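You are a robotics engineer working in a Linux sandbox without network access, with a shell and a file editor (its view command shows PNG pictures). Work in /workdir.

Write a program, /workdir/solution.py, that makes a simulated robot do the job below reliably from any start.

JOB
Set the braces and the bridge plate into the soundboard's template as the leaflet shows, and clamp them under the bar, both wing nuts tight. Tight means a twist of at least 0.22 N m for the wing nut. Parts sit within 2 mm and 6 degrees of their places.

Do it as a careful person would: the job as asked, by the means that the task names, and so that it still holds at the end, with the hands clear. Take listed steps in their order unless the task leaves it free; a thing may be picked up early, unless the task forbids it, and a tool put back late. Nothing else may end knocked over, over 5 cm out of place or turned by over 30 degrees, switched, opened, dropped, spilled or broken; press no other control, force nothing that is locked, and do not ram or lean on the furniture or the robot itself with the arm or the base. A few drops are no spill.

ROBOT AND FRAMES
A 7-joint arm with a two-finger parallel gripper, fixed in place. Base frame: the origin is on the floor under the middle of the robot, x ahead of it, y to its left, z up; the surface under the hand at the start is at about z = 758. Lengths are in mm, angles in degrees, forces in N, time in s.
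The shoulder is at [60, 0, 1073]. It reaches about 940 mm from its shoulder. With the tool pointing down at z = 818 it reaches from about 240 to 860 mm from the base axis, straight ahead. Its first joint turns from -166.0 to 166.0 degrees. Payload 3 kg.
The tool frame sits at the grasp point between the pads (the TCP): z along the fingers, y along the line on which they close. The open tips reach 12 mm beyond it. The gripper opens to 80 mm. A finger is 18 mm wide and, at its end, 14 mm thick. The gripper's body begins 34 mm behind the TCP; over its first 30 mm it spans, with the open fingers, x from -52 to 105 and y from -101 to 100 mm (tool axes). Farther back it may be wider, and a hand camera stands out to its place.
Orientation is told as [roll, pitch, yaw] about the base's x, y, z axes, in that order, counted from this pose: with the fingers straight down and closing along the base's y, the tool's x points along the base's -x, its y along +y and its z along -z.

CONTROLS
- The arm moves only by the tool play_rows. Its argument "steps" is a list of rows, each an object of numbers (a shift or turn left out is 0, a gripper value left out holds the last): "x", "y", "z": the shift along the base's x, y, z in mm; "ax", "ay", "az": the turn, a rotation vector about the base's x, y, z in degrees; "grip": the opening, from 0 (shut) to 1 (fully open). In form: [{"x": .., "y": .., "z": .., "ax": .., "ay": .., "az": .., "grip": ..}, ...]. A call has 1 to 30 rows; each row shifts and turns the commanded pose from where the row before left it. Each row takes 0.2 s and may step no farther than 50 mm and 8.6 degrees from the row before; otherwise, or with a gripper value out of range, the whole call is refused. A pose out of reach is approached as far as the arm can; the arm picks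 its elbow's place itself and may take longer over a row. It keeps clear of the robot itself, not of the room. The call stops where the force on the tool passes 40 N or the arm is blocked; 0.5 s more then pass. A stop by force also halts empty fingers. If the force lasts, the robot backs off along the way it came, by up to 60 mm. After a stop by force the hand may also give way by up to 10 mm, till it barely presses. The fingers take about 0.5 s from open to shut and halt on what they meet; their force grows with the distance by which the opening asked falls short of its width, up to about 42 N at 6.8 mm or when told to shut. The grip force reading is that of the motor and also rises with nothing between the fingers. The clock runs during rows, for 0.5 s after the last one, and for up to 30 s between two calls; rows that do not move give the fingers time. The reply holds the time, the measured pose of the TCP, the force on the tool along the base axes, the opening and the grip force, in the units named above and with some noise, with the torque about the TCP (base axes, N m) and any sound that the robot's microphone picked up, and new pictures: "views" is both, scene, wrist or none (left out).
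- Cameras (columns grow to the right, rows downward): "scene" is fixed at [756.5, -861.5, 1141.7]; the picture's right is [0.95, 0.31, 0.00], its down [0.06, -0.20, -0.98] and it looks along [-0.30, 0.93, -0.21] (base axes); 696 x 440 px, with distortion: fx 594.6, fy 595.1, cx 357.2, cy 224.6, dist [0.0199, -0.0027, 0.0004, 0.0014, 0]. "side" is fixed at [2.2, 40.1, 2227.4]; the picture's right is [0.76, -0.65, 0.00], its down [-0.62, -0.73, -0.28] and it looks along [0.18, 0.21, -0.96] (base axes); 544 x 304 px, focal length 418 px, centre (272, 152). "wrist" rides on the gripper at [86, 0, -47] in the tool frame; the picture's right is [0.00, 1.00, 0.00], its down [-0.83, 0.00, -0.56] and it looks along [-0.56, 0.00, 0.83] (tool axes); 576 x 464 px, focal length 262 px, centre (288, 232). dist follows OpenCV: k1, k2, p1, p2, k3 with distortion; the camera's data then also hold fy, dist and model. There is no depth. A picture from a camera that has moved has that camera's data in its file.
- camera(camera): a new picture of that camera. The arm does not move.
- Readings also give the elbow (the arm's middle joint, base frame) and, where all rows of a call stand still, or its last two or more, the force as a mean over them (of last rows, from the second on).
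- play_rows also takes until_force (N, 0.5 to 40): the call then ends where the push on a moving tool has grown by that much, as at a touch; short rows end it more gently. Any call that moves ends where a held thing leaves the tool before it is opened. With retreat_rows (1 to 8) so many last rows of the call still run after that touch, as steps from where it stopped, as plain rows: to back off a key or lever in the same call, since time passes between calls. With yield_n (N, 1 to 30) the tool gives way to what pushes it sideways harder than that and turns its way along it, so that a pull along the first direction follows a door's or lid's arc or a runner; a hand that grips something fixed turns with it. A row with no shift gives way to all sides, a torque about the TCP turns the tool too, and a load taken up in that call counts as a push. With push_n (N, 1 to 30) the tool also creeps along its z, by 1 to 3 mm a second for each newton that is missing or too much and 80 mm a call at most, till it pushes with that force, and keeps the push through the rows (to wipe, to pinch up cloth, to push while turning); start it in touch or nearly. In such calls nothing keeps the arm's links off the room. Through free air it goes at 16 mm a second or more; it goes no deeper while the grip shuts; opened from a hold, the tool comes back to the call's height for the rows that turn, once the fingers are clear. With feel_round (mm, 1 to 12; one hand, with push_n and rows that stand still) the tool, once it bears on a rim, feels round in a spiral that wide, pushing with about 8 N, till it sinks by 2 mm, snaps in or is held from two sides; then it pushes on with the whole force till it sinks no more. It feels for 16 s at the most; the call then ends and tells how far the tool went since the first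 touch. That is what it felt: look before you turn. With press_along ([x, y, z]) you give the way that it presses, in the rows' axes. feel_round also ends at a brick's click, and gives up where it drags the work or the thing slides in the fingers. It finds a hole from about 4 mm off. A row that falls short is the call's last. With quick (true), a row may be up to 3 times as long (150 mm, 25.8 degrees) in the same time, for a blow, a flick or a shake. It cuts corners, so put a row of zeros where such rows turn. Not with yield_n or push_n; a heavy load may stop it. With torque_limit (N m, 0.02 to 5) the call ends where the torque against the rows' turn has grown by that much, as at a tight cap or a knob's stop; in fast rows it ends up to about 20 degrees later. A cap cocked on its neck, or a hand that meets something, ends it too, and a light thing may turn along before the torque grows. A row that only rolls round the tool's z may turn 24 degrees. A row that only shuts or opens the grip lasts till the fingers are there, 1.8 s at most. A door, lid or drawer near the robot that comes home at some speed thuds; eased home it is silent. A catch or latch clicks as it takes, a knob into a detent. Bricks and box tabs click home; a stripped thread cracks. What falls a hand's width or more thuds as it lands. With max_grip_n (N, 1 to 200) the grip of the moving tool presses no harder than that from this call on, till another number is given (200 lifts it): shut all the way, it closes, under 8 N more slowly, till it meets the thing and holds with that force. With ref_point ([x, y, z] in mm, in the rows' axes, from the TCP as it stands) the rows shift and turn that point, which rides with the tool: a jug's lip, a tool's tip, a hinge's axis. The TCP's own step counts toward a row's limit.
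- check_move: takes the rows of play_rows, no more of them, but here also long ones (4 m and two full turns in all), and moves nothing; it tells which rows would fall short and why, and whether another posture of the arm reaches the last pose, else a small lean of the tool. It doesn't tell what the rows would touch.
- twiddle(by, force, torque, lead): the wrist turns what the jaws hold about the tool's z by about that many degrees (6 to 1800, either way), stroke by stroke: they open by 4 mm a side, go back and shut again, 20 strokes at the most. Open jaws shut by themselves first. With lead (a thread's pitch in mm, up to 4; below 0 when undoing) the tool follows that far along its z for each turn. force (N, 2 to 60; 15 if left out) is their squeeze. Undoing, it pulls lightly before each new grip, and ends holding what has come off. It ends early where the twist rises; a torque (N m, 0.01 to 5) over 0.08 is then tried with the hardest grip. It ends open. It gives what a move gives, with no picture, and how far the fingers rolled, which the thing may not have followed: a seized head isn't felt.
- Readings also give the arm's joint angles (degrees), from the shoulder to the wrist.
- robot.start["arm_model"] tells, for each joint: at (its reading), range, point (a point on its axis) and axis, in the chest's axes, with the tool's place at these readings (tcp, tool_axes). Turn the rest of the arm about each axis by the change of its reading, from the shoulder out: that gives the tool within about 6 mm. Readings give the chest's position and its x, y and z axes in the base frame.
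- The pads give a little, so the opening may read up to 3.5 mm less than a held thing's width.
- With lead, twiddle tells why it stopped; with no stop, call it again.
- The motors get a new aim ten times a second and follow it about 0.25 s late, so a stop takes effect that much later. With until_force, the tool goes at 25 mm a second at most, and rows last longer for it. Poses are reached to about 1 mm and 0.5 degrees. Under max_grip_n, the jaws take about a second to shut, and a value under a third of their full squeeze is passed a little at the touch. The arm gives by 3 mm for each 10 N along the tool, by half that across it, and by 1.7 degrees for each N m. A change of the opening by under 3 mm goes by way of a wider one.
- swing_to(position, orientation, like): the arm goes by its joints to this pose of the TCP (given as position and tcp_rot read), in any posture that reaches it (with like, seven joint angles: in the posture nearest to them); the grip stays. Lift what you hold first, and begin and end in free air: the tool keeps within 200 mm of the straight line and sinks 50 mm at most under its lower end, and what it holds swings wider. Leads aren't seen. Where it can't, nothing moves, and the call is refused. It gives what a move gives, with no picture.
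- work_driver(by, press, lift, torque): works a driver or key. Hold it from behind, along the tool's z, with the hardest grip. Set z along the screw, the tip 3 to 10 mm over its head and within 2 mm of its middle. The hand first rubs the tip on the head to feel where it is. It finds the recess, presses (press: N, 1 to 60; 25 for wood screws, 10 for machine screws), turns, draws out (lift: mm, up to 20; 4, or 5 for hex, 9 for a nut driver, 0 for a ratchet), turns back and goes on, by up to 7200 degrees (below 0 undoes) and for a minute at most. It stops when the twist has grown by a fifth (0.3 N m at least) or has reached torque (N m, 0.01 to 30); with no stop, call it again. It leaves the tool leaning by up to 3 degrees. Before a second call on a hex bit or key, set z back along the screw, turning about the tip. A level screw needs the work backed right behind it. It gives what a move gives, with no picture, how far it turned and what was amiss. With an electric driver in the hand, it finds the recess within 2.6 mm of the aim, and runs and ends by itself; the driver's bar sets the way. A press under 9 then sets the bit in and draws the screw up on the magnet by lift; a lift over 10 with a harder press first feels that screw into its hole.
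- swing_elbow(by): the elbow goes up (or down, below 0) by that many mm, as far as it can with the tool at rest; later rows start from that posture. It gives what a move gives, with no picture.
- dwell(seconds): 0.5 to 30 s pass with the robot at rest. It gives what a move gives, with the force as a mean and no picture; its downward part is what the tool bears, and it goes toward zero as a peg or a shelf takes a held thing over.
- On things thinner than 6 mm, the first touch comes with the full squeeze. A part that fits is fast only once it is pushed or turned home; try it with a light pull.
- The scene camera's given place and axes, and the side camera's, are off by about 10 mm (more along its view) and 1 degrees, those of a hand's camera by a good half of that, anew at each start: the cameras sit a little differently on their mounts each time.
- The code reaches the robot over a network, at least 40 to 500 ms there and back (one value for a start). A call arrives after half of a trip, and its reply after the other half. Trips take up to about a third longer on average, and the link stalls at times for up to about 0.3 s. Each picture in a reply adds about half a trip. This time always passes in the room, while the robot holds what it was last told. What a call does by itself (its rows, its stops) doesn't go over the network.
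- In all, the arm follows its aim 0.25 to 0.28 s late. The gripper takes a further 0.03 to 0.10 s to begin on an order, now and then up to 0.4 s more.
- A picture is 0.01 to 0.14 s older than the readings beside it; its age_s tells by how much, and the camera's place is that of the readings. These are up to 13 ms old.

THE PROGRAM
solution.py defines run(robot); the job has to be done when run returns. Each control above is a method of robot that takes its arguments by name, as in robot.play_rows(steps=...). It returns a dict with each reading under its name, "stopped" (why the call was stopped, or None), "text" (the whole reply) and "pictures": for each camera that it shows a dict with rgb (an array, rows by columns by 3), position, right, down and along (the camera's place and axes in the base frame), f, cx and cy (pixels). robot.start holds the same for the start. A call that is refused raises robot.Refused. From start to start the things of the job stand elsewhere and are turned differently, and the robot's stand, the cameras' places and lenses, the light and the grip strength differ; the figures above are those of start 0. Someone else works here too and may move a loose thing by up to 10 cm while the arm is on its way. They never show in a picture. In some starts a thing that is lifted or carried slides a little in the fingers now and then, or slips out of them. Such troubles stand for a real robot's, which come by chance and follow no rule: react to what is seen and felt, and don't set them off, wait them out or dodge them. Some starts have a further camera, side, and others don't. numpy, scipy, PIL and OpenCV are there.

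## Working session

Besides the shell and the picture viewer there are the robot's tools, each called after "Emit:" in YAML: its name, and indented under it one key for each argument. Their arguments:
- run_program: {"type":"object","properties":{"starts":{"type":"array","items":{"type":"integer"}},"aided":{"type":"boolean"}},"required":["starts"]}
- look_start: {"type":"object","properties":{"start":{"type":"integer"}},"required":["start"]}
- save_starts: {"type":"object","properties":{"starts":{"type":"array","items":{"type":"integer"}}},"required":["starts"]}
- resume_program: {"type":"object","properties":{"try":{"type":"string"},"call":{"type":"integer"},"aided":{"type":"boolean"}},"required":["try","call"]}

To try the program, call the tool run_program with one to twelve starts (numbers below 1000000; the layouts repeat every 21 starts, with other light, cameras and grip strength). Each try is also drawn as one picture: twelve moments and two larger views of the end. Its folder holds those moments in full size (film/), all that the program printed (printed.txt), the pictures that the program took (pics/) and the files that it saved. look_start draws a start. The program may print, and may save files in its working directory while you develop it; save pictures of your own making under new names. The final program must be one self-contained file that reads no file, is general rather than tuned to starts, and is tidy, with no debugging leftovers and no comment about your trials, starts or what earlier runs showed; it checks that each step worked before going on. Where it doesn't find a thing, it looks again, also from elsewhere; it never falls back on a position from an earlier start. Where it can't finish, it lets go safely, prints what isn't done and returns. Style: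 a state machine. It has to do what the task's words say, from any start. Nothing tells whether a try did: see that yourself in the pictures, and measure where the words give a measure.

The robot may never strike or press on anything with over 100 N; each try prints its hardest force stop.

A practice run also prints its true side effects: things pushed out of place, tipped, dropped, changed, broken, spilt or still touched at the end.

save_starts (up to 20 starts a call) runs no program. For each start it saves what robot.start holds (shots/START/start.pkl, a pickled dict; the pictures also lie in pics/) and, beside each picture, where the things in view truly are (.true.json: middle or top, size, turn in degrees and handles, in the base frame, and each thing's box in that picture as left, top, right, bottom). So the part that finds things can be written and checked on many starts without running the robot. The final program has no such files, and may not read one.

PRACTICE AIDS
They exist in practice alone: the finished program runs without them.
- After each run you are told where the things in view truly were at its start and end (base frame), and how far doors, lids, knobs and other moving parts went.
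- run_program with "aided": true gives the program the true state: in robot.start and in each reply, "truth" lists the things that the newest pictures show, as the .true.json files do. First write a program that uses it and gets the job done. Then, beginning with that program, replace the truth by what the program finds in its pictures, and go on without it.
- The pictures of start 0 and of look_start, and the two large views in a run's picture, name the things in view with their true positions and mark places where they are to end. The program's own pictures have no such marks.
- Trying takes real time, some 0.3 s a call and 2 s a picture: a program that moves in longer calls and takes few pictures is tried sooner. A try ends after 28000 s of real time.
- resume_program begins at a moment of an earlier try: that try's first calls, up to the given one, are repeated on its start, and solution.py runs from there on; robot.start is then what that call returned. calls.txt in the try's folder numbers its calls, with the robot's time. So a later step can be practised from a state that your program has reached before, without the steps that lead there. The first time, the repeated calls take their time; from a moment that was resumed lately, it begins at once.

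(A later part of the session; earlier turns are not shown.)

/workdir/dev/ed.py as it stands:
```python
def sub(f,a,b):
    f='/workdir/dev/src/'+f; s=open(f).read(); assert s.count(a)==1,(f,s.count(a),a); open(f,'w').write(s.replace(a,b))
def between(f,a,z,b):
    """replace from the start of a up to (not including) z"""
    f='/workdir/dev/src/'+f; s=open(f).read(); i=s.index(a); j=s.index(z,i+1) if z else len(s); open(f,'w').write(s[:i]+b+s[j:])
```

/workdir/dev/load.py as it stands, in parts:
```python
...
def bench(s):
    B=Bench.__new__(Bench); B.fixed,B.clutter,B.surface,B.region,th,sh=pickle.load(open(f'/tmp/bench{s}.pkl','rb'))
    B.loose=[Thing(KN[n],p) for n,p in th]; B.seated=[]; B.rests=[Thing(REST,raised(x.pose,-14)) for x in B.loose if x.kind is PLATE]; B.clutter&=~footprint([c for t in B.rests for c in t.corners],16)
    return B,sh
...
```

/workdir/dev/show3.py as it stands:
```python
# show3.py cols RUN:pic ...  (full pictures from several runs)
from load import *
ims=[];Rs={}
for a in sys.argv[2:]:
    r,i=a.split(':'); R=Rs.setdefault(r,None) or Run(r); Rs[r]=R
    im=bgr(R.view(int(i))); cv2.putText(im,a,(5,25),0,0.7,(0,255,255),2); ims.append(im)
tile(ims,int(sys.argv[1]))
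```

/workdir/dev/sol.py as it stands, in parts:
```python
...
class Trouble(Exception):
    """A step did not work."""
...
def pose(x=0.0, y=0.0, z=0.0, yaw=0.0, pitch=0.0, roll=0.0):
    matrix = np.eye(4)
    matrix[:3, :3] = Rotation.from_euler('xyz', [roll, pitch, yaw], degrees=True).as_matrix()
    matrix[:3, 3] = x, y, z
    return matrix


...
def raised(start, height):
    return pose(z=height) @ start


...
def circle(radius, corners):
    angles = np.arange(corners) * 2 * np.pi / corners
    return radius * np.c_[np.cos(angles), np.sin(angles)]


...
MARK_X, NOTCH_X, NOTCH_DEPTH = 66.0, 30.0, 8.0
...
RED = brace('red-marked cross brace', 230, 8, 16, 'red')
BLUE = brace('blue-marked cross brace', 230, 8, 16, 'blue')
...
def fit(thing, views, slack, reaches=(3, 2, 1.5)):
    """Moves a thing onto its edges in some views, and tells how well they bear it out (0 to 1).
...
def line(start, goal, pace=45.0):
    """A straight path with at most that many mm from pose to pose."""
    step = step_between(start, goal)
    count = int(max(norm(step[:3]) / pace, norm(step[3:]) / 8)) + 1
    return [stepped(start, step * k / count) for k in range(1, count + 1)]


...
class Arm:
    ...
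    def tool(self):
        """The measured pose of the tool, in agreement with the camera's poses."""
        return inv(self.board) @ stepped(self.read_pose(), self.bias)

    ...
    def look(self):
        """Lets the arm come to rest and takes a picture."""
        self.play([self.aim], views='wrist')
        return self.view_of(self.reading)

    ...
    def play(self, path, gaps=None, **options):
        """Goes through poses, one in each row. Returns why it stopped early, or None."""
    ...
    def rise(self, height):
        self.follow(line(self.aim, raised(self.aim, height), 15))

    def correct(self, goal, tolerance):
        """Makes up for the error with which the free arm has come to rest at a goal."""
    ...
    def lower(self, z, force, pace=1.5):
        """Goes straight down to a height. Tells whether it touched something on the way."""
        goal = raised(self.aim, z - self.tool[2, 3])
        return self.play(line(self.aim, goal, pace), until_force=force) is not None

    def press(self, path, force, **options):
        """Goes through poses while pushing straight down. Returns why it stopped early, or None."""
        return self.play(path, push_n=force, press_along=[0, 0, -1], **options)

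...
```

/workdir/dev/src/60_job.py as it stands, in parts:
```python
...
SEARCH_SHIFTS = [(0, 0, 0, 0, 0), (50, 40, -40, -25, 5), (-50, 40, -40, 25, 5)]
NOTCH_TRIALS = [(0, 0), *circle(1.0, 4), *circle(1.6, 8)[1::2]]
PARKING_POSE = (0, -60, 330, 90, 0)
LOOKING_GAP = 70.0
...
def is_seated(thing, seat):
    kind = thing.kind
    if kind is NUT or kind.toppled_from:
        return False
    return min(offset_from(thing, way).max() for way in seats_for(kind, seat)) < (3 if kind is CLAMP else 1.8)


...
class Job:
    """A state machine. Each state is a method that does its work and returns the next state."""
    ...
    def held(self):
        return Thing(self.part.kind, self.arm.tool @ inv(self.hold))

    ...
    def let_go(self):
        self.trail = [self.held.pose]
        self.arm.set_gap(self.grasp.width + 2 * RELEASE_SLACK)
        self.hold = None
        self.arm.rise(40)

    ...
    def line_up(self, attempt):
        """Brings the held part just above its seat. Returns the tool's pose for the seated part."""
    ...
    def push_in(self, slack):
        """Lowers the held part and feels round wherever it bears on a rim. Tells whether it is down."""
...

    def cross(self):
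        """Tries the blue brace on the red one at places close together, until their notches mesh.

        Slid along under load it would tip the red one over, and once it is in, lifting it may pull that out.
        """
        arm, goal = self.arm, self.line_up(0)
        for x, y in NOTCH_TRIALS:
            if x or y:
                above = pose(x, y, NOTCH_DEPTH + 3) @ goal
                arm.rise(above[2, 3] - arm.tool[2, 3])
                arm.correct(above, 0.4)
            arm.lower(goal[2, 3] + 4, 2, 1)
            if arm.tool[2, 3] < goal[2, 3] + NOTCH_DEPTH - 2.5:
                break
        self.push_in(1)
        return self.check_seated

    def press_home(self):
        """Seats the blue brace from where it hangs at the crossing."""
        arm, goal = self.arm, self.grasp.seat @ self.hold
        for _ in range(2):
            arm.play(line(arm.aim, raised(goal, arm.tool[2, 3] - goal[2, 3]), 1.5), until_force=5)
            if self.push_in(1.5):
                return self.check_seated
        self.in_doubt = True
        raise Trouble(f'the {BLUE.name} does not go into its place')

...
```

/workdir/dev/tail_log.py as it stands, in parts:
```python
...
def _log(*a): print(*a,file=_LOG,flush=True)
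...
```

```bash
cd /workdir && sed -n 40,80p runs/049_start217/log.txt | cut -c1-230; cd dev; python3 show3.py 3 049_start217:20 049_start217:21 049_start217:22 049_start217:23 049_start217:25 049_start217:27
```

```text
   play take/come_down/lower {'until_force': 5}  [ 0.65 -0.26 -0.5   0.1   0.08  0.07] F [0.49 0.07 1.  ] T [-0.01, -0.04, -0.02] gap 20.4
   play take/grip {'max_grip_n': 200}  [ 0.65 -0.4  -0.7   0.01  0.05  0.06] F [0.04 0.13 0.13] T [0.02, 0.01, 0.0] gap 7.3
carry blue-marked cross brace t 175.2 pic 22
cross blue-marked cross brace t 188.6 pic 22
   play cross/line_up/correct {'until_force': 5}  [ 0.65 -0.24 19.3   0.02 -0.31 -0.14] F [-0.28 -0.14 -0.3 ] T [-0.01, 0.0, -0.02] gap 7.0
   play cross/lower {'until_force': 2} in row 14: TOUCH [-1.33 -0.24  8.    0.02 -0.31 -0.14] F [-0.36  0.64  0.4 ] T [-0.05, -0.02, 0.01] gap 7.0
   play cross/correct {'until_force': 5}  [ 0.44  0.68 10.9  -0.43  0.01 -0.09] F [-0.71  0.42  0.1 ] T [0.02, 0.0, -0.01] gap 7.0
   play cross/correct {'until_force': 5}  [ 1.57 -0.02 10.9   0.31  0.11 -0.09] F [ 0.   -0.28 -0.3 ] T [0.01, 0.01, 0.0] gap 7.0
   play cross/lower {'until_force': 2} in row 6: TOUCH [ 2.   -1.01  8.4   0.31  0.11 -0.09] F [-0.21 -1.2   0.7 ] T [-0.02, 0.01, 0.02] gap 7.0
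   play cross/correct {'until_force': 5}  [-0.06  1.46 10.8   0.25  0.17 -0.23] F [-1.34 -1.21  0.5 ] T [-0.01, 0.02, -0.05] gap 7.0
   play cross/lower {'until_force': 2} in row 3: TOUCH [ 0.01  1.53 10.6   0.31  0.11 -0.09] F [ 0.42  0.71 -0.1 ] T [0.04, 0.0, 0.0] gap 7.0
   play cross/correct {'until_force': 5}  [-1.04 -0.52 11.5  -0.43  0.01 -0.09] F [-0.35 -0.78 -0.9 ] T [0.04, -0.01, -0.01] gap 7.0
   play cross/correct {'until_force': 5}  [-0.83 -0.31 11.3   0.02 -0.31  0.46] F [ 0.28  1.56 -0.1 ] T [-0.01, -0.01, 0.05] gap 7.0
   play cross/lower {'until_force': 2} in row 6: TOUCH [-1.04 -0.24  7.8   0.02 -0.31  0.46] F [-0.85 -0.28  0.2 ] T [0.02, -0.02, -0.02] gap 7.0
   play cross/correct {'until_force': 5}  [-0.26 -0.88 11.2   0.31  0.11 -0.09] F [0.42 0.43 0.2 ] T [0.0, -0.02, -0.01] gap 7.0
   play cross/lower {'until_force': 2} in row 5: TOUCH [-0.34 -0.81  8.3   0.31  0.11 -0.09] F [-0.5   0.64  0.  ] T [-0.02, -0.01, 0.0] gap 7.0
   play cross/correct {'until_force': 5}  [ 1.71  1.25 11.5  -0.43  0.01 -0.09] F [ 0.28  0.42 -0.1 ] T [-0.01, 0.03, 0.01] gap 7.0
   play cross/correct {'until_force': 5}  [ 0.65  0.19 11.3   0.31  0.11 -0.09] F [ 0.14 -0.42 -0.3 ] T [0.02, 0.0, -0.01] gap 7.0
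   play cross/lower {'until_force': 2} in row 7: TOUCH [ 1.43  0.82  8.4   0.31  0.11 -0.09] F [ 0.21 -0.07  0.6 ] T [-0.03, 0.02, -0.07] gap 7.0
   play cross/correct {'until_force': 5}  [-1.05  1.31 11.2   0.02 -0.31 -0.04] F [ 0.21  0.78 -0.1 ] T [-0.02, 0.03, -0.02] gap 7.0
   play cross/lower {'until_force': 2} in row 6: TOUCH [-0.98  1.24  7.5  -0.04 -0.24 -0.09] F [-0.07  0.78  0.  ] T [0.02, 0.02, 0.0] gap 7.0
   play cross/correct {'until_force': 5}  [ 0.16 -1.3  11.1  -0.08  0.36 -0.09] F [0.21 0.78 0.4 ] T [-0.03, -0.05, 0.02] gap 7.0
   play cross/correct {'until_force': 5}  [-1.18 -0.53 11.4  -0.3  -0.12 -0.01] F [ 3.88  1.78 -0.8 ] T [-0.03, -0.06, 0.07] gap 7.0
   play cross/lower {'until_force': 2} in row 5: TOUCH [-1.61 -0.24  9.5  -0.18 -0.25  0.17] F [2.04 2.34 0.  ] T [0.0, -0.03, 0.07] gap 7.0
   play cross/correct {'until_force': 5}  [ 0.3  -2.15 11.1   0.18  0.1   0.17] F [-0.07  0.64 -0.7 ] T [-0.04, 0.01, 0.01] gap 7.0
   play cross/correct {'until_force': 5}  [ 1.93 -1.65 11.5   0.18  0.1  -0.33] F [-0.64  0.49 -0.8 ] T [0.01, 0.02, 0.03] gap 7.0
   play cross/lower {'until_force': 2} in row 6: TOUCH [ 1.79 -1.22  8.3   0.18  0.1  -0.33] F [0.35 0.07 0.3 ] T [0.0, -0.03, -0.01] gap 7.0
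   play cross/push_in/lower {'until_force': 3} in row 3: TOUCH [ 1.36 -1.51  8.3   0.18  0.1  -0.33] F [-0.43  0.42  0.9 ] T [0.01, 0.01, 0.0] gap 7.0
   play cross/push_in/press {'push_n': 8, 'press_along': [0, 0, -1], 'feel_round': 3} in row 2: it sank and bears again, or is held from two sides [-0.76 -0.52  4.9   0.53  0.32  0.01] F [-0.8   0.37  7.26] T [-0.02, -0.03, -0.03]
   play cross/push_in/lower {'until_force': 3} in row 3: TOUCH [-0.76 -0.52  4.9   0.39  0.32 -0.03] F [-0.35 -1.2   1.5 ] T [-0.02, 0.0, -0.01] gap 7.0
   play cross/push_in/press {'push_n': 8, 'press_along': [0, 0, -1], 'feel_round': 3} in row 2: it sank and bears again, or is held from two sides [-1.61  0.75  5.5   0.3  -0.16  0.1 ] F [ 0.28 -0.05  7.88] T [-0.07, -0.01, -0.02]
check_seated blue-marked cross brace t 257.0 pic 22
   fit check_seated/shows_seated blue-marked  [ 1.39 -0.34  4.23  0.13 -2.33 -0.03] 0.88 pics [22, 23]
search blue-marked cross brace t 268.1 pic 24
   trace blue-marked  from [-4.72 22.06 26.01] to [-4.72 22.06 26.01] -45 -> [-0.38 20.14 29.48] [ -1.3   -5.17 -43.85]  0.29 pics [24, 25, 26]
   fit search blue-marked  [ 1.25 -0.42  4.13  0.14 -2.31 -0.04] 0.89 pics [24, 25, 26]
choose blue-marked cross brace t 279.5 pic 27
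   part [-2.57 20.02 24.63] -45 grasp (array([10. ,  0. , 17.7]), 180, array([0., 0.]), 20, np.float64(0.0)) slide False cpu 0
take blue-marked cross brace t 279.5 pic 27
   fit take/hover blue-marked  [-0.16 -0.07  0.    0.    0.   -0.01] 0.58 pics [27]
   play take/come_down/come_near/correct {'until_force': 5}  [-0.37 -0.27 -0.03  0.05  0.16  0.15] F [-0.28 -0.85  0.3 ] T [-0.01, 0.01, 0.02] gap 20.6
```

View /workdir/dev/t.png

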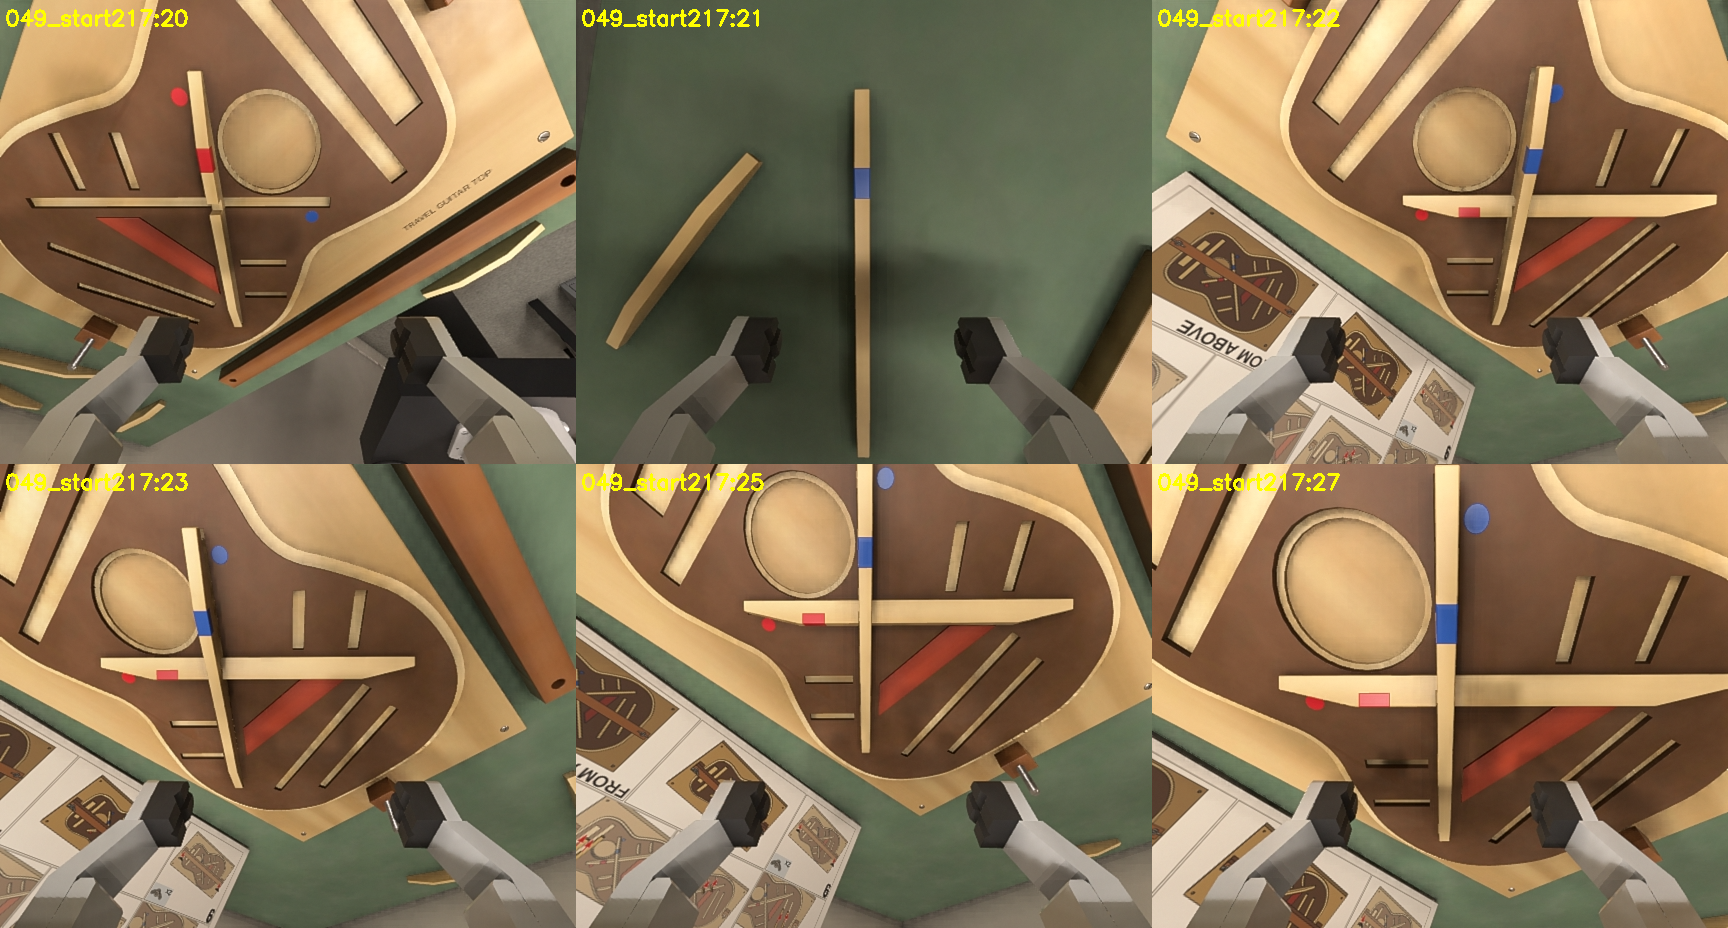

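```bash
cd /workdir && cat > dev/z.py <<'E'
import glob,re,numpy as np
num=lambda s:[float(x) for x in re.findall(r'-?\d+\.?\d*(?:e-?\d+)?',s)]
rows=[]
for f in sorted(glob.glob('runs/0[2-9]*/log.txt')):
    L=open(f).read().split('\n')
    for i,l in enumerate(L):
        if re.match('(seat|cross) blue',l):
            pre=None;seq=[]
            for m in L[i+1:]:
                if not m.startswith(' '): break
                if 'play' not in m: continue
                v=num(m[m.rindex('[',0,m.index(' F [')):m.index(' F [')])
                al,ac=(v[0]-v[1])*.707,(v[0]+v[1])*.707
                if 'correct' in m and not seq: pre=(al,ac)
                if '/lower' in m or 'feel' in m: seq.append((round(al,1),round(ac,1),v[2],'F' if 'feel' in m else 'L'))
            if seq: print(f.split('/')[1][:14].ljust(14),'pre',None if pre is None else np.round(pre,1),' '.join(f'{k}({a},{b}|{z})' for a,b,z,k in seq)[:170])
E
python3 dev/z.py
```

```text
020_start11    pre [-0.2  0.2] L(0.9,0.6|7.87) F(0.1,-0.6|-0.13)
020_start14    pre [-0.8  0.3] L(-0.5,-0.0|6.62) F(0.5,0.2|-0.18)
020_start15    pre [-0.  -0.1] L(-0.2,0.5|7.5) F(0.2,-0.0|-1.3)
020_start2     pre [0.7 0.2] L(0.9,-0.2|7.91) F(-0.2,0.6|-0.39)
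020_start7     pre [-0.8  0. ] L(-0.9,0.5|-0.31)
023_start15    pre [-0.2 -0.2] L(0.6,-0.2|-0.38)
023_start18    pre [-0.7  0.7] L(0.4,1.5|7.4) F(-0.8,0.7|4.6) L(-0.8,0.7|4.6) F(0.9,-0.2|-0.5)
023_start4     pre [-0.3 -0.1] L(-0.7,-1.1|7.7) F(-1.0,0.0|-0.9)
023_start7     pre [0.3 0. ] L(-0.4,-0.2|7.1) F(-0.8,-0.1|1.0) L(-0.9,0.0|1.1) F(-0.7,0.0|1.0) L(0.2,-0.3|11.5) F(0.5,0.0|4.5) L(0.6,-0.1|4.5) F(-1.1,-0.2|2.3) L(-1.0,-0.1|2.3) F(-2.3,0.6|2.5) L(-0.5
023_start7     pre [-0.2 -0.3] L(-1.1,0.2|4.86) F(-0.5,-0.4|1.66) L(-0.2,-0.6|2.16) F(-1.3,0.3|2.16) L(-0.3,0.2|1.86) F(-0.5,0.3|1.86) L(0.4,0.2|4.46) F(-0.5,-0.2|1.66)
023_start7     pre [0.3 0.7] L(0.4,0.7|18.98) F(-4.2,0.8|3.88) L(-4.3,0.9|3.88) F(-4.4,0.2|3.48) L(-0.4,-0.3|12.78) F(4.8,-0.6|9.98) L(4.7,-0.7|10.18) F(3.0,0.9|10.28) L(-0.5,0.0|9.98) F(-4.7,-0.3|7.
023_start7     pre [-0.8  0.2] L(-1.6,0.5|13.53) F(-5.1,0.8|8.13) L(-0.2,0.5|14.23) F(-4.2,0.5|8.03) L(-4.1,0.4|7.93) F(-4.2,-0.5|8.33) L(0.6,0.0|14.23) F(-3.9,-0.3|8.93) L(-3.9,-0.5|8.93) F(-4.3,1.3|7
023_start7     pre [ 0.5 -0.3] L(-0.3,-0.3|19.34) F(2.5,1.8|12.24) L(2.5,1.4|12.44) F(1.8,1.4|9.44) L(1.6,0.8|9.34) F(-0.1,-0.1|9.04) L(0.1,-0.8|10.04) F(3.4,0.0|8.94) L(-0.4,0.4|8.74) F(-2.8,1.0|8.64)
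023_start7     pre [-0.7 -0.1] L(-0.3,-0.1|12.44) F(1.4,1.5|8.94) L(1.4,1.0|9.14) F(1.8,-0.6|9.04) L(-0.0,-0.2|9.24) F(0.1,0.6|8.54) L(-0.2,1.0|9.24) F(-6.5,-0.5|6.64)
023_start7     pre [ 0.2 -0.4] L(0.4,0.7|13.67) F(3.0,0.6|7.37) L(4.1,0.4|7.37) F(2.9,-0.6|5.67) L(2.7,-0.6|5.97) F(13.5,-0.3|7.17) L(-0.2,0.1|9.17) F(-2.1,0.4|6.27) L(-2.4,-0.0|6.27) F(5.7,-1.1|6.27) 
023_start7     pre [ 0.4 -0.5] L(0.5,-0.2|11.78) F(-0.1,2.0|5.98) L(-0.5,1.9|5.98) F(6.6,-0.7|5.28) L(1.3,-0.3|7.28) F(4.8,1.4|5.38) L(6.2,1.4|5.18) F(7.4,-0.3|5.38) L(-0.4,0.1|5.28) F(6.2,1.2|4.88)
023_start7     pre [-0.  -0.2] L(-0.1,0.2|11.11) F(-1.7,0.0|4.91) L(-2.1,-0.3|5.01) F(4.7,1.7|5.01) L(0.3,0.2|5.31) F(5.2,1.0|4.31) L(-0.0,0.3|5.21) F(4.4,1.2|4.21)
023_start7     pre [-0.7  0.2] L(0.2,-0.3|11.48) F(7.7,-0.3|4.58) L(0.2,-0.4|4.18) F(4.2,2.4|4.08) L(-1.2,-0.6|7.58) F(7.9,-0.9|4.08)
023_start7     pre [ 0.3 -0.3] L(0.3,-1.0|8.56) F(6.7,2.0|4.06) L(0.9,0.1|8.56) F(5.4,1.4|3.86) L(1.2,0.7|3.46) F(-0.1,0.6|-0.34)
025_start18    pre [-0.4 -0.5] L(0.3,-0.5|7.1) F(-0.9,-0.0|-0.6)
026_start18    pre [ 0.4 -0.4] L(0.1,-0.4|7.5) F(0.1,0.3|-0.5)
028_start16    pre [-0.5  0.6] L(-1.0,0.7|0.3)
028_start18    pre [-0.6  0.3] L(-0.3,0.3|0.1)
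028_start19    pre [-0.3 -0.3] L(0.7,0.1|7.7) F(0.6,-0.0|-0.3)
028_start7     pre [0.3 0. ] L(0.5,-0.2|3.1) F(-0.9,0.2|0.0)
030_start0     pre [-0.2 -0.1] L(0.2,0.3|16.7) F(1.0,-0.4|1.6) L(1.0,-0.2|1.7) F(-0.4,-0.2|2.1)
030_start0     pre [0.1 0.1] L(-0.0,0.3|6.8) F(1.3,0.1|-0.4)
030_start5     pre [0.2 0.1] L(0.4,-0.1|7.2) F(1.0,0.6|-0.6)
031_start7     pre [-0.6  0. ] L(-1.0,-0.4|0.1)
033_start21    pre [0.  0.5] L(-0.4,0.0|7.7) F(-0.2,1.0|0.0)
033_start26    pre [-0.3  0. ] L(0.1,0.0|0.0)
033_start27    pre [0.5 0.1] L(-0.3,0.8|0.0)
033_start29    pre [-0.1  0.4] L(-0.1,0.1|8.1) F(1.1,-0.6|1.3) L(1.1,-0.6|1.3) F(1.3,-0.1|1.0)
033_start30    pre [ 0.3 -0.1] L(0.3,0.1|-0.6)
040_start31    pre None L(-0.4,-0.2|3.4) F(0.5,-0.3|-0.1)
040_start34    pre [-0.1 -0.4] L(0.6,-0.4|3.2) F(-0.3,0.2|-0.4)
040_start38    pre [0.3 0. ] L(-0.2,0.0|3.2) F(0.5,0.0|1.3) L(0.3,-0.1|1.3) F(0.3,-0.3|0.5)
040_start41    pre [ 0.6 -0.2] L(0.6,-0.5|7.17) F(-0.3,0.6|2.87) L(-0.6,0.5|3.37) F(0.3,0.6|3.77)
040_start41    pre [0.1 0.3] L(0.5,0.1|7.15) F(0.4,-0.1|-0.95)
040_start47    pre [ 0.6 -0.4] L(-0.6,-0.5|-0.1)
045_start33    pre [-0.2  0. ] L(-0.9,0.9|6.7) F(0.4,0.6|-0.2)
045_start38    pre [ 0.4 -0.4] L(-0.4,-0.3|3.4) F(0.6,-0.1|-0.3)
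045_start41    pre None L(0.5,-0.7|2.74) F(-0.6,-0.7|-0.76)
046_start34    pre [0.5 0. ] L(0.7,-0.1|0.1)
046_start47    pre [0.1 0.2] L(-1.0,-0.4|8.2) F(-0.9,0.2|4.5) L(-1.0,0.3|4.4) F(-0.2,0.9|4.4)
046_start47    pre [ 0.1 -0.2] L(-0.3,-1.3|7.9) F(0.1,-0.5|5.1) L(-0.3,-0.6|4.9) F(0.1,0.6|-0.6)
047_start34    pre [ 0.  -0.1] L(0.3,-0.4|3.6) L(-0.2,-0.1|-0.1)
047_start47    pre [0.2 0.1] L(1.1,0.7|13.7) L(0.5,0.2|3.3) L(0.9,0.6|3.7) F(-0.5,-0.4|-0.2)
048_start34    pre [0.1 0.6] L(0.6,1.4|8.1) L(0.6,0.5|3.8) L(0.5,0.4|0.2)
048_start47    pre [-0.9  0.1] L(-1.2,0.2|7.6) L(0.6,1.0|6.7) L(-0.2,1.5|7.7) L(-0.8,-1.5|7.6) L(0.4,-0.8|7.7) L(-0.6,1.6|7.7) L(-1.1,-0.6|6.9) L(-0.8,-0.8|7.6) L(0.4,0.1|3.2) L(0.6,0.3|2.9) F(0.5,0.6|
049_start211   pre [-0.3 -0.3] L(-1.2,-0.9|6.8) L(1.6,0.5|7.5) L(-0.9,1.1|7.3) L(-0.6,-0.2|4.1) L(0.1,0.1|-0.2)
049_start212   pre [ 0.7 -0. ] L(1.6,0.5|15.4) L(1.8,1.3|7.9) L(-0.8,1.3|6.9) L(-1.3,-1.4|8.1) L(0.3,-0.3|7.8) L(0.5,1.3|10.0) L(-1.8,-0.7|7.5) L(0.1,-1.5|7.8) L(0.3,-0.6|6.5) L(0.1,-0.4|2.9) F(-1.0,0.
049_start213   pre [-0.4  0. ] L(-0.3,-0.4|4.2) L(-0.5,-0.4|3.6) F(0.9,-0.9|-0.2)
049_start214   pre [ 0.7 -0.3] L(1.2,-0.4|6.9) L(0.7,0.8|7.3) L(-0.8,-0.1|6.9) L(-0.3,-0.5|5.2) L(-0.7,0.4|3.9) F(0.9,-0.6|-0.7)
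049_start217   pre [0.6 0.3] L(-0.8,-1.1|8.0) L(2.1,0.7|8.4) L(-1.1,1.1|10.6) L(-0.6,-0.9|7.8) L(0.3,-0.8|8.3) L(0.4,1.6|8.4) L(-1.6,0.2|7.5) L(-1.0,-1.3|9.5) L(2.1,0.4|8.3) L(2.0,-0.1|8.3) F(-0.2,-0
049_start217   pre [0.  0.1] L(-0.9,-0.3|3.64) L(-0.9,-0.1|1.74) F(-0.5,-0.1|-0.96)
049_start38    pre [ 0.1 -0.4] L(0.5,0.7|13.3) L(0.5,-0.3|7.3) L(-1.2,0.3|7.8) L(-0.8,-0.9|7.4) L(1.8,-0.3|7.5) L(0.8,2.9|7.7) L(-0.7,0.0|7.5) L(-0.2,-2.3|7.9) L(1.6,-0.7|7.6) L(1.2,-0.7|7.3) F(-0.3,0.
```

```bash
cd /workdir && cat dev/tail_x14.py; python3 - <<'E'
import sys; sys.path.insert(0,'dev')
from ed import *
J='60_job.py'
sub(J,"NOTCH_TRIALS = [(0, 0), *circle(1.0, 4), *circle(1.6, 8)[1::2]]\n","NOTCH_TRIALS = (0, 0.5, -0.5, 0, 1, -1, 1.6, -1.6, 2.3, -2.3, 3, -3)\n")
between(J,"    def cross(self):","    def press_home(self):",'''    def cross(self):
        """Meshes the notches of the cross braces, one direction after the other.

        Dragged across its width, the red brace would roll over. So the blue one is set down beside
        the red one's notch until its own takes hold, and only then slid along the red one.
        """
        arm, seat, home = self.arm, self.grasp.seat, self.line_up(0)[2, 3]
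        for along in NOTCH_TRIALS:
            above = seat @ pose(along, 3, RED.height + 2) @ self.hold
            arm.rise(above[2, 3] - arm.tool[2, 3])
            arm.correct(above, 0.4)
            arm.lower(home + 4, 2, 1)
            if arm.tool[2, 3] < home + NOTCH_DEPTH + 3:
                break
        else:
            self.in_doubt = True
            raise Trouble('the notches of the cross braces do not mesh')
        for across in (0, -1.2, -2.4):
            if arm.tool[2, 3] > home + NOTCH_DEPTH - 3:
                way = seat[:3, 1] * (across - (inv(seat) @ self.held.pose)[1, 3])
                arm.press([arm.aim, *line(arm.aim, pose(*way) @ arm.aim, 0.6), pose(*way) @ arm.aim], 4)
        self.push_in(1)
        return self.check_seated

''')
E
cat > dev/tail_x15.py <<'E'

_rng=np.random.default_rng(); _N=[0]
_init15=Job.__init__
def _i15(self,robot):
    _init15(self,robot); self.steps.pop(0)
Job.__init__=_i15
_cs15=Job.check_seated
def check_seated(self):
    if self.part.kind is not BLUE: return _cs15(self)
    arm=self.arm; goal=self.grasp.seat@self.hold
    _N[0]+=1; _log('RESULT',round(arm.tool[2,3]-goal[2,3],1))
    if _N[0]>=10: self.let_go(); return self.finish
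    self.setbacks=self.rounds=0
    arm.play([raised(arm.aim,1),raised(arm.aim,1)]); arm.aim=arm.tool
    arm.play(line(arm.aim,raised(arm.aim,20),2),yield_n=1); arm.aim=arm.tool
    arm.rise(30)
    red=self.bench.seated[-1]; seen,s=fit(red,[arm.look()],(1,1,0.3,3,0.3,0.5),(5,3,1.5))
    if s<0.4 or not is_seated(seen,red.pose):
        self.in_doubt=True; raise Trouble('RED PULLED OUT')
    e=_rng.normal()*0.4; self.hold=pose(e-_J.get('e',0))@self.hold; _J['e']=e
    return self.cross
Job.check_seated=check_seated
E
python3 dev/build.py log x15
```

```text
# open the fingers above the slot with the hand rolled, once for each part, and let the program recover
_rng=np.random.default_rng(int(time.time())%1000); _spoiled=set()
_carry=Job.carry
def carry(self):
    n=len(self.steps); kind=self.part.kind
    if n in _spoiled or self.grasp.aside or kind in (NUT,CLAMP,PLATE,RED,BLUE): return _carry(self)
    _spoiled.add(n); arm=self.arm
    off=pose(*_rng.normal(size=2)*6,0,_rng.normal()*4)
    self.travel(raised(self.grasp.seat@off@self.hold,60))
    room=self.bench.room(); s=_rng.choice([-1,1])
    for h,r in product((30,45,60,75,90),(45*s,-45*s)):
        goal=raised(self.grasp.seat@off@pose(roll=r)@self.hold,h)
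        if room.admits(goal,finger_points(30),6) and within_reach(goal,arm.shoulder):
            arm.follow(line(arm.aim,raised(goal,30),20)); arm.follow(line(arm.aim,goal,10)); break
    _log('   FUMBLE',h,r,self.held.pose[:3,3])
    self.trail=[self.held.pose]; arm.play([arm.aim]*3,[30]); self.hold=None
    arm.rise(40)
    return self.search
Job.carry=carry
```

Emit:
run_program:
  starts: [217,38]

```text
start 217: the program ran to its end; ended at 699 s after 311 calls; force stops 0; side effects: none; picture: runs/050_start217/film.png
truly, at the start (base frame, mm): red-marked cross brace middle [293.0, 635.0, 748.0], turned -121.0 degrees; blue-marked cross brace middle [276.0, 766.0, 748.0], turned 64.0 degrees; wide shoulder brace middle [89.0, 657.0, 748.0], turned -51.0 degrees; long tone bar middle [189.0, 836.0, 748.0], turned 23.0 degrees; short tone bar middle [435.0, 207.0, 748.0], turned 138.0 degrees; finger brace middle [780.0, 38.0, 746.0], turned 125.0 degrees; finger brace middle [648.0, 17.0, 746.0], turned -135.0 degrees; finger brace middle [715.0, 206.0, 746.0], turned 7.0 degrees; finger brace middle [621.0, 92.0, 746.0], turned 74.0 degrees; flat neck graft middle [739.0, 135.0, 744.0], turned 42.0 degrees; bridge plate middle [775.0, 283.0, 756.0], turned 52.0 degrees; clamp bar middle [382.0, 325.0, 749.0], turned -45.0 degrees; wing nut middle [823.0, 309.0, 750.0], turned -35.0 degrees; wing nut middle [672.0, 275.0, 750.0], turned 68.0 degrees; tone knob middle [803.0, -60.0, 749.0], turned -45.0 degrees
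truly, at the end (base frame, mm): red-marked cross brace middle [481.0, 443.0, 768.0], turned 0.0 degrees; blue-marked cross brace middle [511.0, 473.0, 768.0], turned -90.0 degrees; wide shoulder brace middle [89.0, 657.0, 748.0], turned -51.0 degrees; long tone bar middle [189.0, 836.0, 748.0], turned 23.0 degrees; short tone bar middle [435.0, 207.0, 748.0], turned 138.0 degrees; finger brace middle [780.0, 38.0, 746.0], turned 125.0 degrees; finger brace middle [648.0, 17.0, 746.0], turned -135.0 degrees; finger brace middle [715.0, 206.0, 746.0], turned 7.0 degrees; finger brace middle [621.0, 92.0, 746.0], turned 74.0 degrees; flat neck graft middle [739.0, 135.0, 744.0], turned 42.0 degrees; bridge plate middle [775.0, 283.0, 756.0], turned 52.0 degrees; clamp bar middle [382.0, 325.0, 749.0], turned -45.0 degrees; wing nut middle [823.0, 309.0, 750.0], turned -35.0 degrees; wing nut middle [672.0, 275.0, 750.0], turned 68.0 degrees; leaflet middle [721.0, 652.0, 873.0], turned -53.0 degrees
check_seated: RED PULLED OUT
Not done: blue-marked cross brace, long tone bar, short tone bar, finger brace, finger brace, finger brace, finger brace, flat neck graft, wide shoulder brace, clamp bar, wing nut, wing nut

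start 38: the program ran to its end; ended at 754 s after 433 calls; force stops 1, the hardest at 40 N; side effects: none; picture: runs/050_start38/film.png
truly, at the start (base frame, mm): red-marked cross brace middle [152.0, 618.0, 748.0], turned 45.0 degrees; blue-marked cross brace middle [131.0, 688.0, 748.0], turned -133.0 degrees; wide shoulder brace middle [76.0, 693.0, 748.0], turned 46.0 degrees; long tone bar middle [70.0, 797.0, 748.0], turned -124.0 degrees; short tone bar middle [476.0, 212.0, 748.0], turned 42.0 degrees; finger brace middle [561.0, 152.0, 746.0], turned 130.0 degrees; finger brace middle [699.0, 366.0, 746.0], turned 33.0 degrees; finger brace middle [636.0, 373.0, 746.0], turned 152.0 degrees; finger brace middle [659.0, 180.0, 746.0], turned -92.0 degrees; flat neck graft middle [732.0, 128.0, 744.0], turned 47.0 degrees; bridge plate middle [677.0, 270.0, 756.0], turned 54.0 degrees; clamp bar middle [260.0, 363.0, 749.0], turned -42.0 degrees; wing nut middle [579.0, 214.0, 750.0], turned 2.0 degrees; wing nut middle [490.0, 150.0, 750.0], turned 131.0 degrees; bridge plate rest middle [677.0, 270.0, 747.0], turned -36.0 degrees
truly, at the end (base frame, mm): red-marked cross brace middle [375.0, 479.0, 768.0], turned 0.0 degrees; blue-marked cross brace middle [405.0, 509.0, 768.0], turned -90.0 degrees; wide shoulder brace middle [76.0, 693.0, 748.0], turned 46.0 degrees; long tone bar middle [70.0, 797.0, 748.0], turned -124.0 degrees; short tone bar middle [476.0, 212.0, 748.0], turned 42.0 degrees; finger brace middle [561.0, 152.0, 746.0], turned 130.0 degrees; finger brace middle [699.0, 366.0, 746.0], turned 33.0 degrees; finger brace middle [636.0, 373.0, 746.0], turned 152.0 degrees; finger brace middle [659.0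, 180.0, 746.0], turned -92.0 degrees; flat neck graft middle [732.0, 128.0, 744.0], turned 47.0 degrees; bridge plate middle [677.0, 270.0, 756.0], turned 54.0 degrees; clamp bar middle [260.0, 363.0, 749.0], turned -42.0 degrees; wing nut middle [579.0, 214.0, 750.0], turned 2.0 degrees; wing nut middle [490.0, 150.0, 750.0], turned 131.0 degrees; leaflet middle [559.0, 765.0, 873.0], turned -53.0 degrees
check_seated: RED PULLED OUT
Not done: blue-marked cross brace, long tone bar, short tone bar, finger brace, finger brace, finger brace, finger brace, flat neck graft, wide shoulder brace, clamp bar, wing nut, wing nut
```

```bash
cd /workdir && sed -i 's/runs\/0\[2-9\]\*\/log.txt/runs\/'"'"'+sys.argv[1]+'"'"'*\/log.txt/; s/^import glob/import sys,glob/; s/if .\/lower. in m or .feel. in m: seq.append((round(al,1),round(ac,1),v\[2\],.F. if .feel. in m else .L.))/if "\/lower" in m or "push_n" in m: seq.append((round(al,1),round(ac,1),round(v[2],1),"F" if "feel" in m else "S" if "push_n" in m else "l" if "push_in" in m else "L"))/; s/\[:170\]/[:260]/' dev/z.py && python3 dev/z.py 050 | cut -c28-; grep -n "passed" runs/050*/log.txt | cut -c1-250
```

```text
] L(-0.0,3.5|7.8) S(0.1,1.3|7.7) S(0.4,-1.3|7.0) S(0.5,-1.3|4.4) l(0.5,-1.3|4.3) F(-1.1,-0.1|0.1)
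.5] L(-0.5,2.0|7.9) S(-0.6,1.1|7.6) S(-0.1,-1.3|4.0) l(-0.4,-1.3|4.0) F(-0.2,-0.2|-0.0)
] L(-0.1,2.7|7.7) S(-0.2,1.5|7.8) S(0.1,-1.2|5.2) S(0.1,-1.6|4.1) l(0.1,-1.4|4.1) F(-0.2,-0.2|0.3)
] L(-0.5,3.1|7.7) S(0.1,1.1|7.3) S(0.7,-0.9|6.0) S(0.5,-1.1|3.3) l(0.7,-1.1|3.5) F(0.3,-0.6|-0.2)
.8] L(0.3,2.6|7.0) S(-0.0,1.7|6.8) S(0.4,-0.7|4.4) l(-0.0,-0.5|0.7)
] L(0.4,3.6|16.5) L(0.2,3.5|15.7) L(0.1,2.2|9.2) S(0.2,1.3|8.9) S(0.7,-0.9|6.6) S(0.2,-1.3|4.9) l(0.3,-1.2|4.9) F(-0.9,-0.2|0.7)
.8] L(0.2,3.6|16.9) L(0.3,2.6|16.9) L(-1.2,3.7|8.6) S(-0.8,1.4|8.3) S(-0.5,-1.1|5.3) S(-1.0,-1.3|4.5) l(-0.8,-1.3|4.5) F(-0.6,-0.3|0.5)
.4] L(0.5,3.8|15.7) L(0.6,3.4|8.9) S(0.5,0.5|8.2) S(0.4,-1.4|6.5) S(0.3,-1.5|5.6) l(0.1,-1.5|4.2) F(-0.3,-0.6|0.1)
.4] L(0.2,2.4|16.6) L(1.2,2.7|16.6) L(-0.3,2.9|16.6) L(-0.7,3.8|15.9) L(0.7,3.5|16.2) L(-0.9,3.4|8.5) S(-0.7,0.8|8.4) S(-0.8,-1.1|6.2) S(-0.8,-1.2|4.5) l(-0.8,-1.1|4.7) F(-1.3,-0.1|0.3)
.8] L(-0.5,3.6|7.5) S(-0.8,1.6|7.4) S(-0.5,-1.4|5.3) S(-0.7,-1.5|3.7) l(-0.6,-1.5|3.6) F(0.6,-1.0|-0.3)
] L(0.5,3.7|16.1) L(0.9,2.2|15.6) L(-0.9,3.0|16.1) L(-0.4,3.6|8.1) S(-0.3,1.2|8.1) S(0.2,-1.7|4.3) l(-0.0,-1.8|4.3) F(-1.0,-0.2|0.0)
.3] L(0.6,2.3|15.6) L(-0.2,2.8|8.0) S(-0.3,1.3|8.0) S(0.4,-0.7|5.1) S(0.3,-0.9|3.8) l(0.2,-0.6|3.6) F(0.8,0.1|-0.4)
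.2] L(-0.1,3.2|17.0) L(0.7,3.1|17.3) L(-1.2,3.0|9.1) S(-1.4,0.6|9.0) S(-1.3,-1.5|6.2) S(-1.2,-1.4|5.1) l(-1.1,-1.4|5.3) F(-2.0,-0.6|1.2) l(-2.1,-0.3|1.1) F(-1.5,-0.1|0.2)
] L(1.0,3.7|15.1) L(0.0,2.2|7.2) S(-0.2,0.4|7.0) S(0.4,-1.3|4.5) l(0.8,-0.9|2.9) F(0.7,-0.6|-0.6)
.5] L(-0.8,3.3|15.6) L(0.3,4.2|15.2) L(-0.9,2.6|15.2) L(-0.2,3.4|15.2) L(1.2,2.7|14.3) L(-1.0,2.6|15.3) L(2.0,3.5|7.0) S(1.9,0.4|7.0) S(2.1,-1.2|5.0) l(2.0,-1.2|3.2) F(1.3,-0.5|-0.4)
] L(0.3,2.9|15.8) L(0.2,3.1|15.6) L(-0.6,1.7|15.7) L(-1.4,3.2|15.7) L(1.0,3.3|15.4) L(-1.3,2.9|15.3) L(1.7,2.8|7.6) S(1.7,0.9|6.9) S(1.7,-1.5|6.7) S(1.7,-1.6|6.5) l(1.6,-1.5|6.2) F(2.8,-0.6|-0.3)
] L(0.4,3.1|14.9) L(0.7,3.4|15.0) L(-1.1,3.4|14.9) L(0.3,3.7|14.9) L(1.8,2.9|7.0) S(2.0,1.1|6.9) S(2.4,-1.4|4.3) l(2.2,-1.3|2.7) F(1.8,-0.5|-0.9)
] L(0.5,3.5|15.2) L(0.8,2.9|14.6) L(-0.3,3.0|14.8) L(0.1,2.9|14.7) L(1.2,3.1|14.1) L(-0.5,3.4|14.9) L(2.3,2.7|14.4) L(-1.7,2.5|15.0) L(1.5,3.1|6.6) S(1.8,1.2|6.5) S(2.0,-0.8|3.7) l(2.1,-0.9|2.6) F(2.5,-0.4|-0.9)
.5] L(0.4,2.7|15.2) L(0.6,3.7|7.0) S(0.8,0.2|6.7) S(1.0,-0.9|4.9) l(0.6,-0.8|2.6) F(1.4,-0.3|-0.6)
] L(0.5,3.0|16.0) L(0.7,3.1|15.9) L(0.3,3.6|15.8) L(-0.3,2.8|15.9) L(1.1,2.4|16.0) L(-1.0,3.3|15.8) L(1.7,3.5|7.6) S(1.6,0.7|7.6) S(1.5,-1.2|7.2) S(1.7,-1.3|7.1) l(1.8,-1.3|7.0) F(2.6,-0.6|-0.2)
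runs/050_start38/log.txt:17:   play seat/push_in/press {'push_n': 8, 'press_along': [0, 0, -1], 'feel_round': 3} in row 2: the force on the tool passed its limit at 40 N (the readings are from af [-0.5  -0.22 -0.5   0.06 -0.04  0.14] F [ 1.39 -2.21  
```

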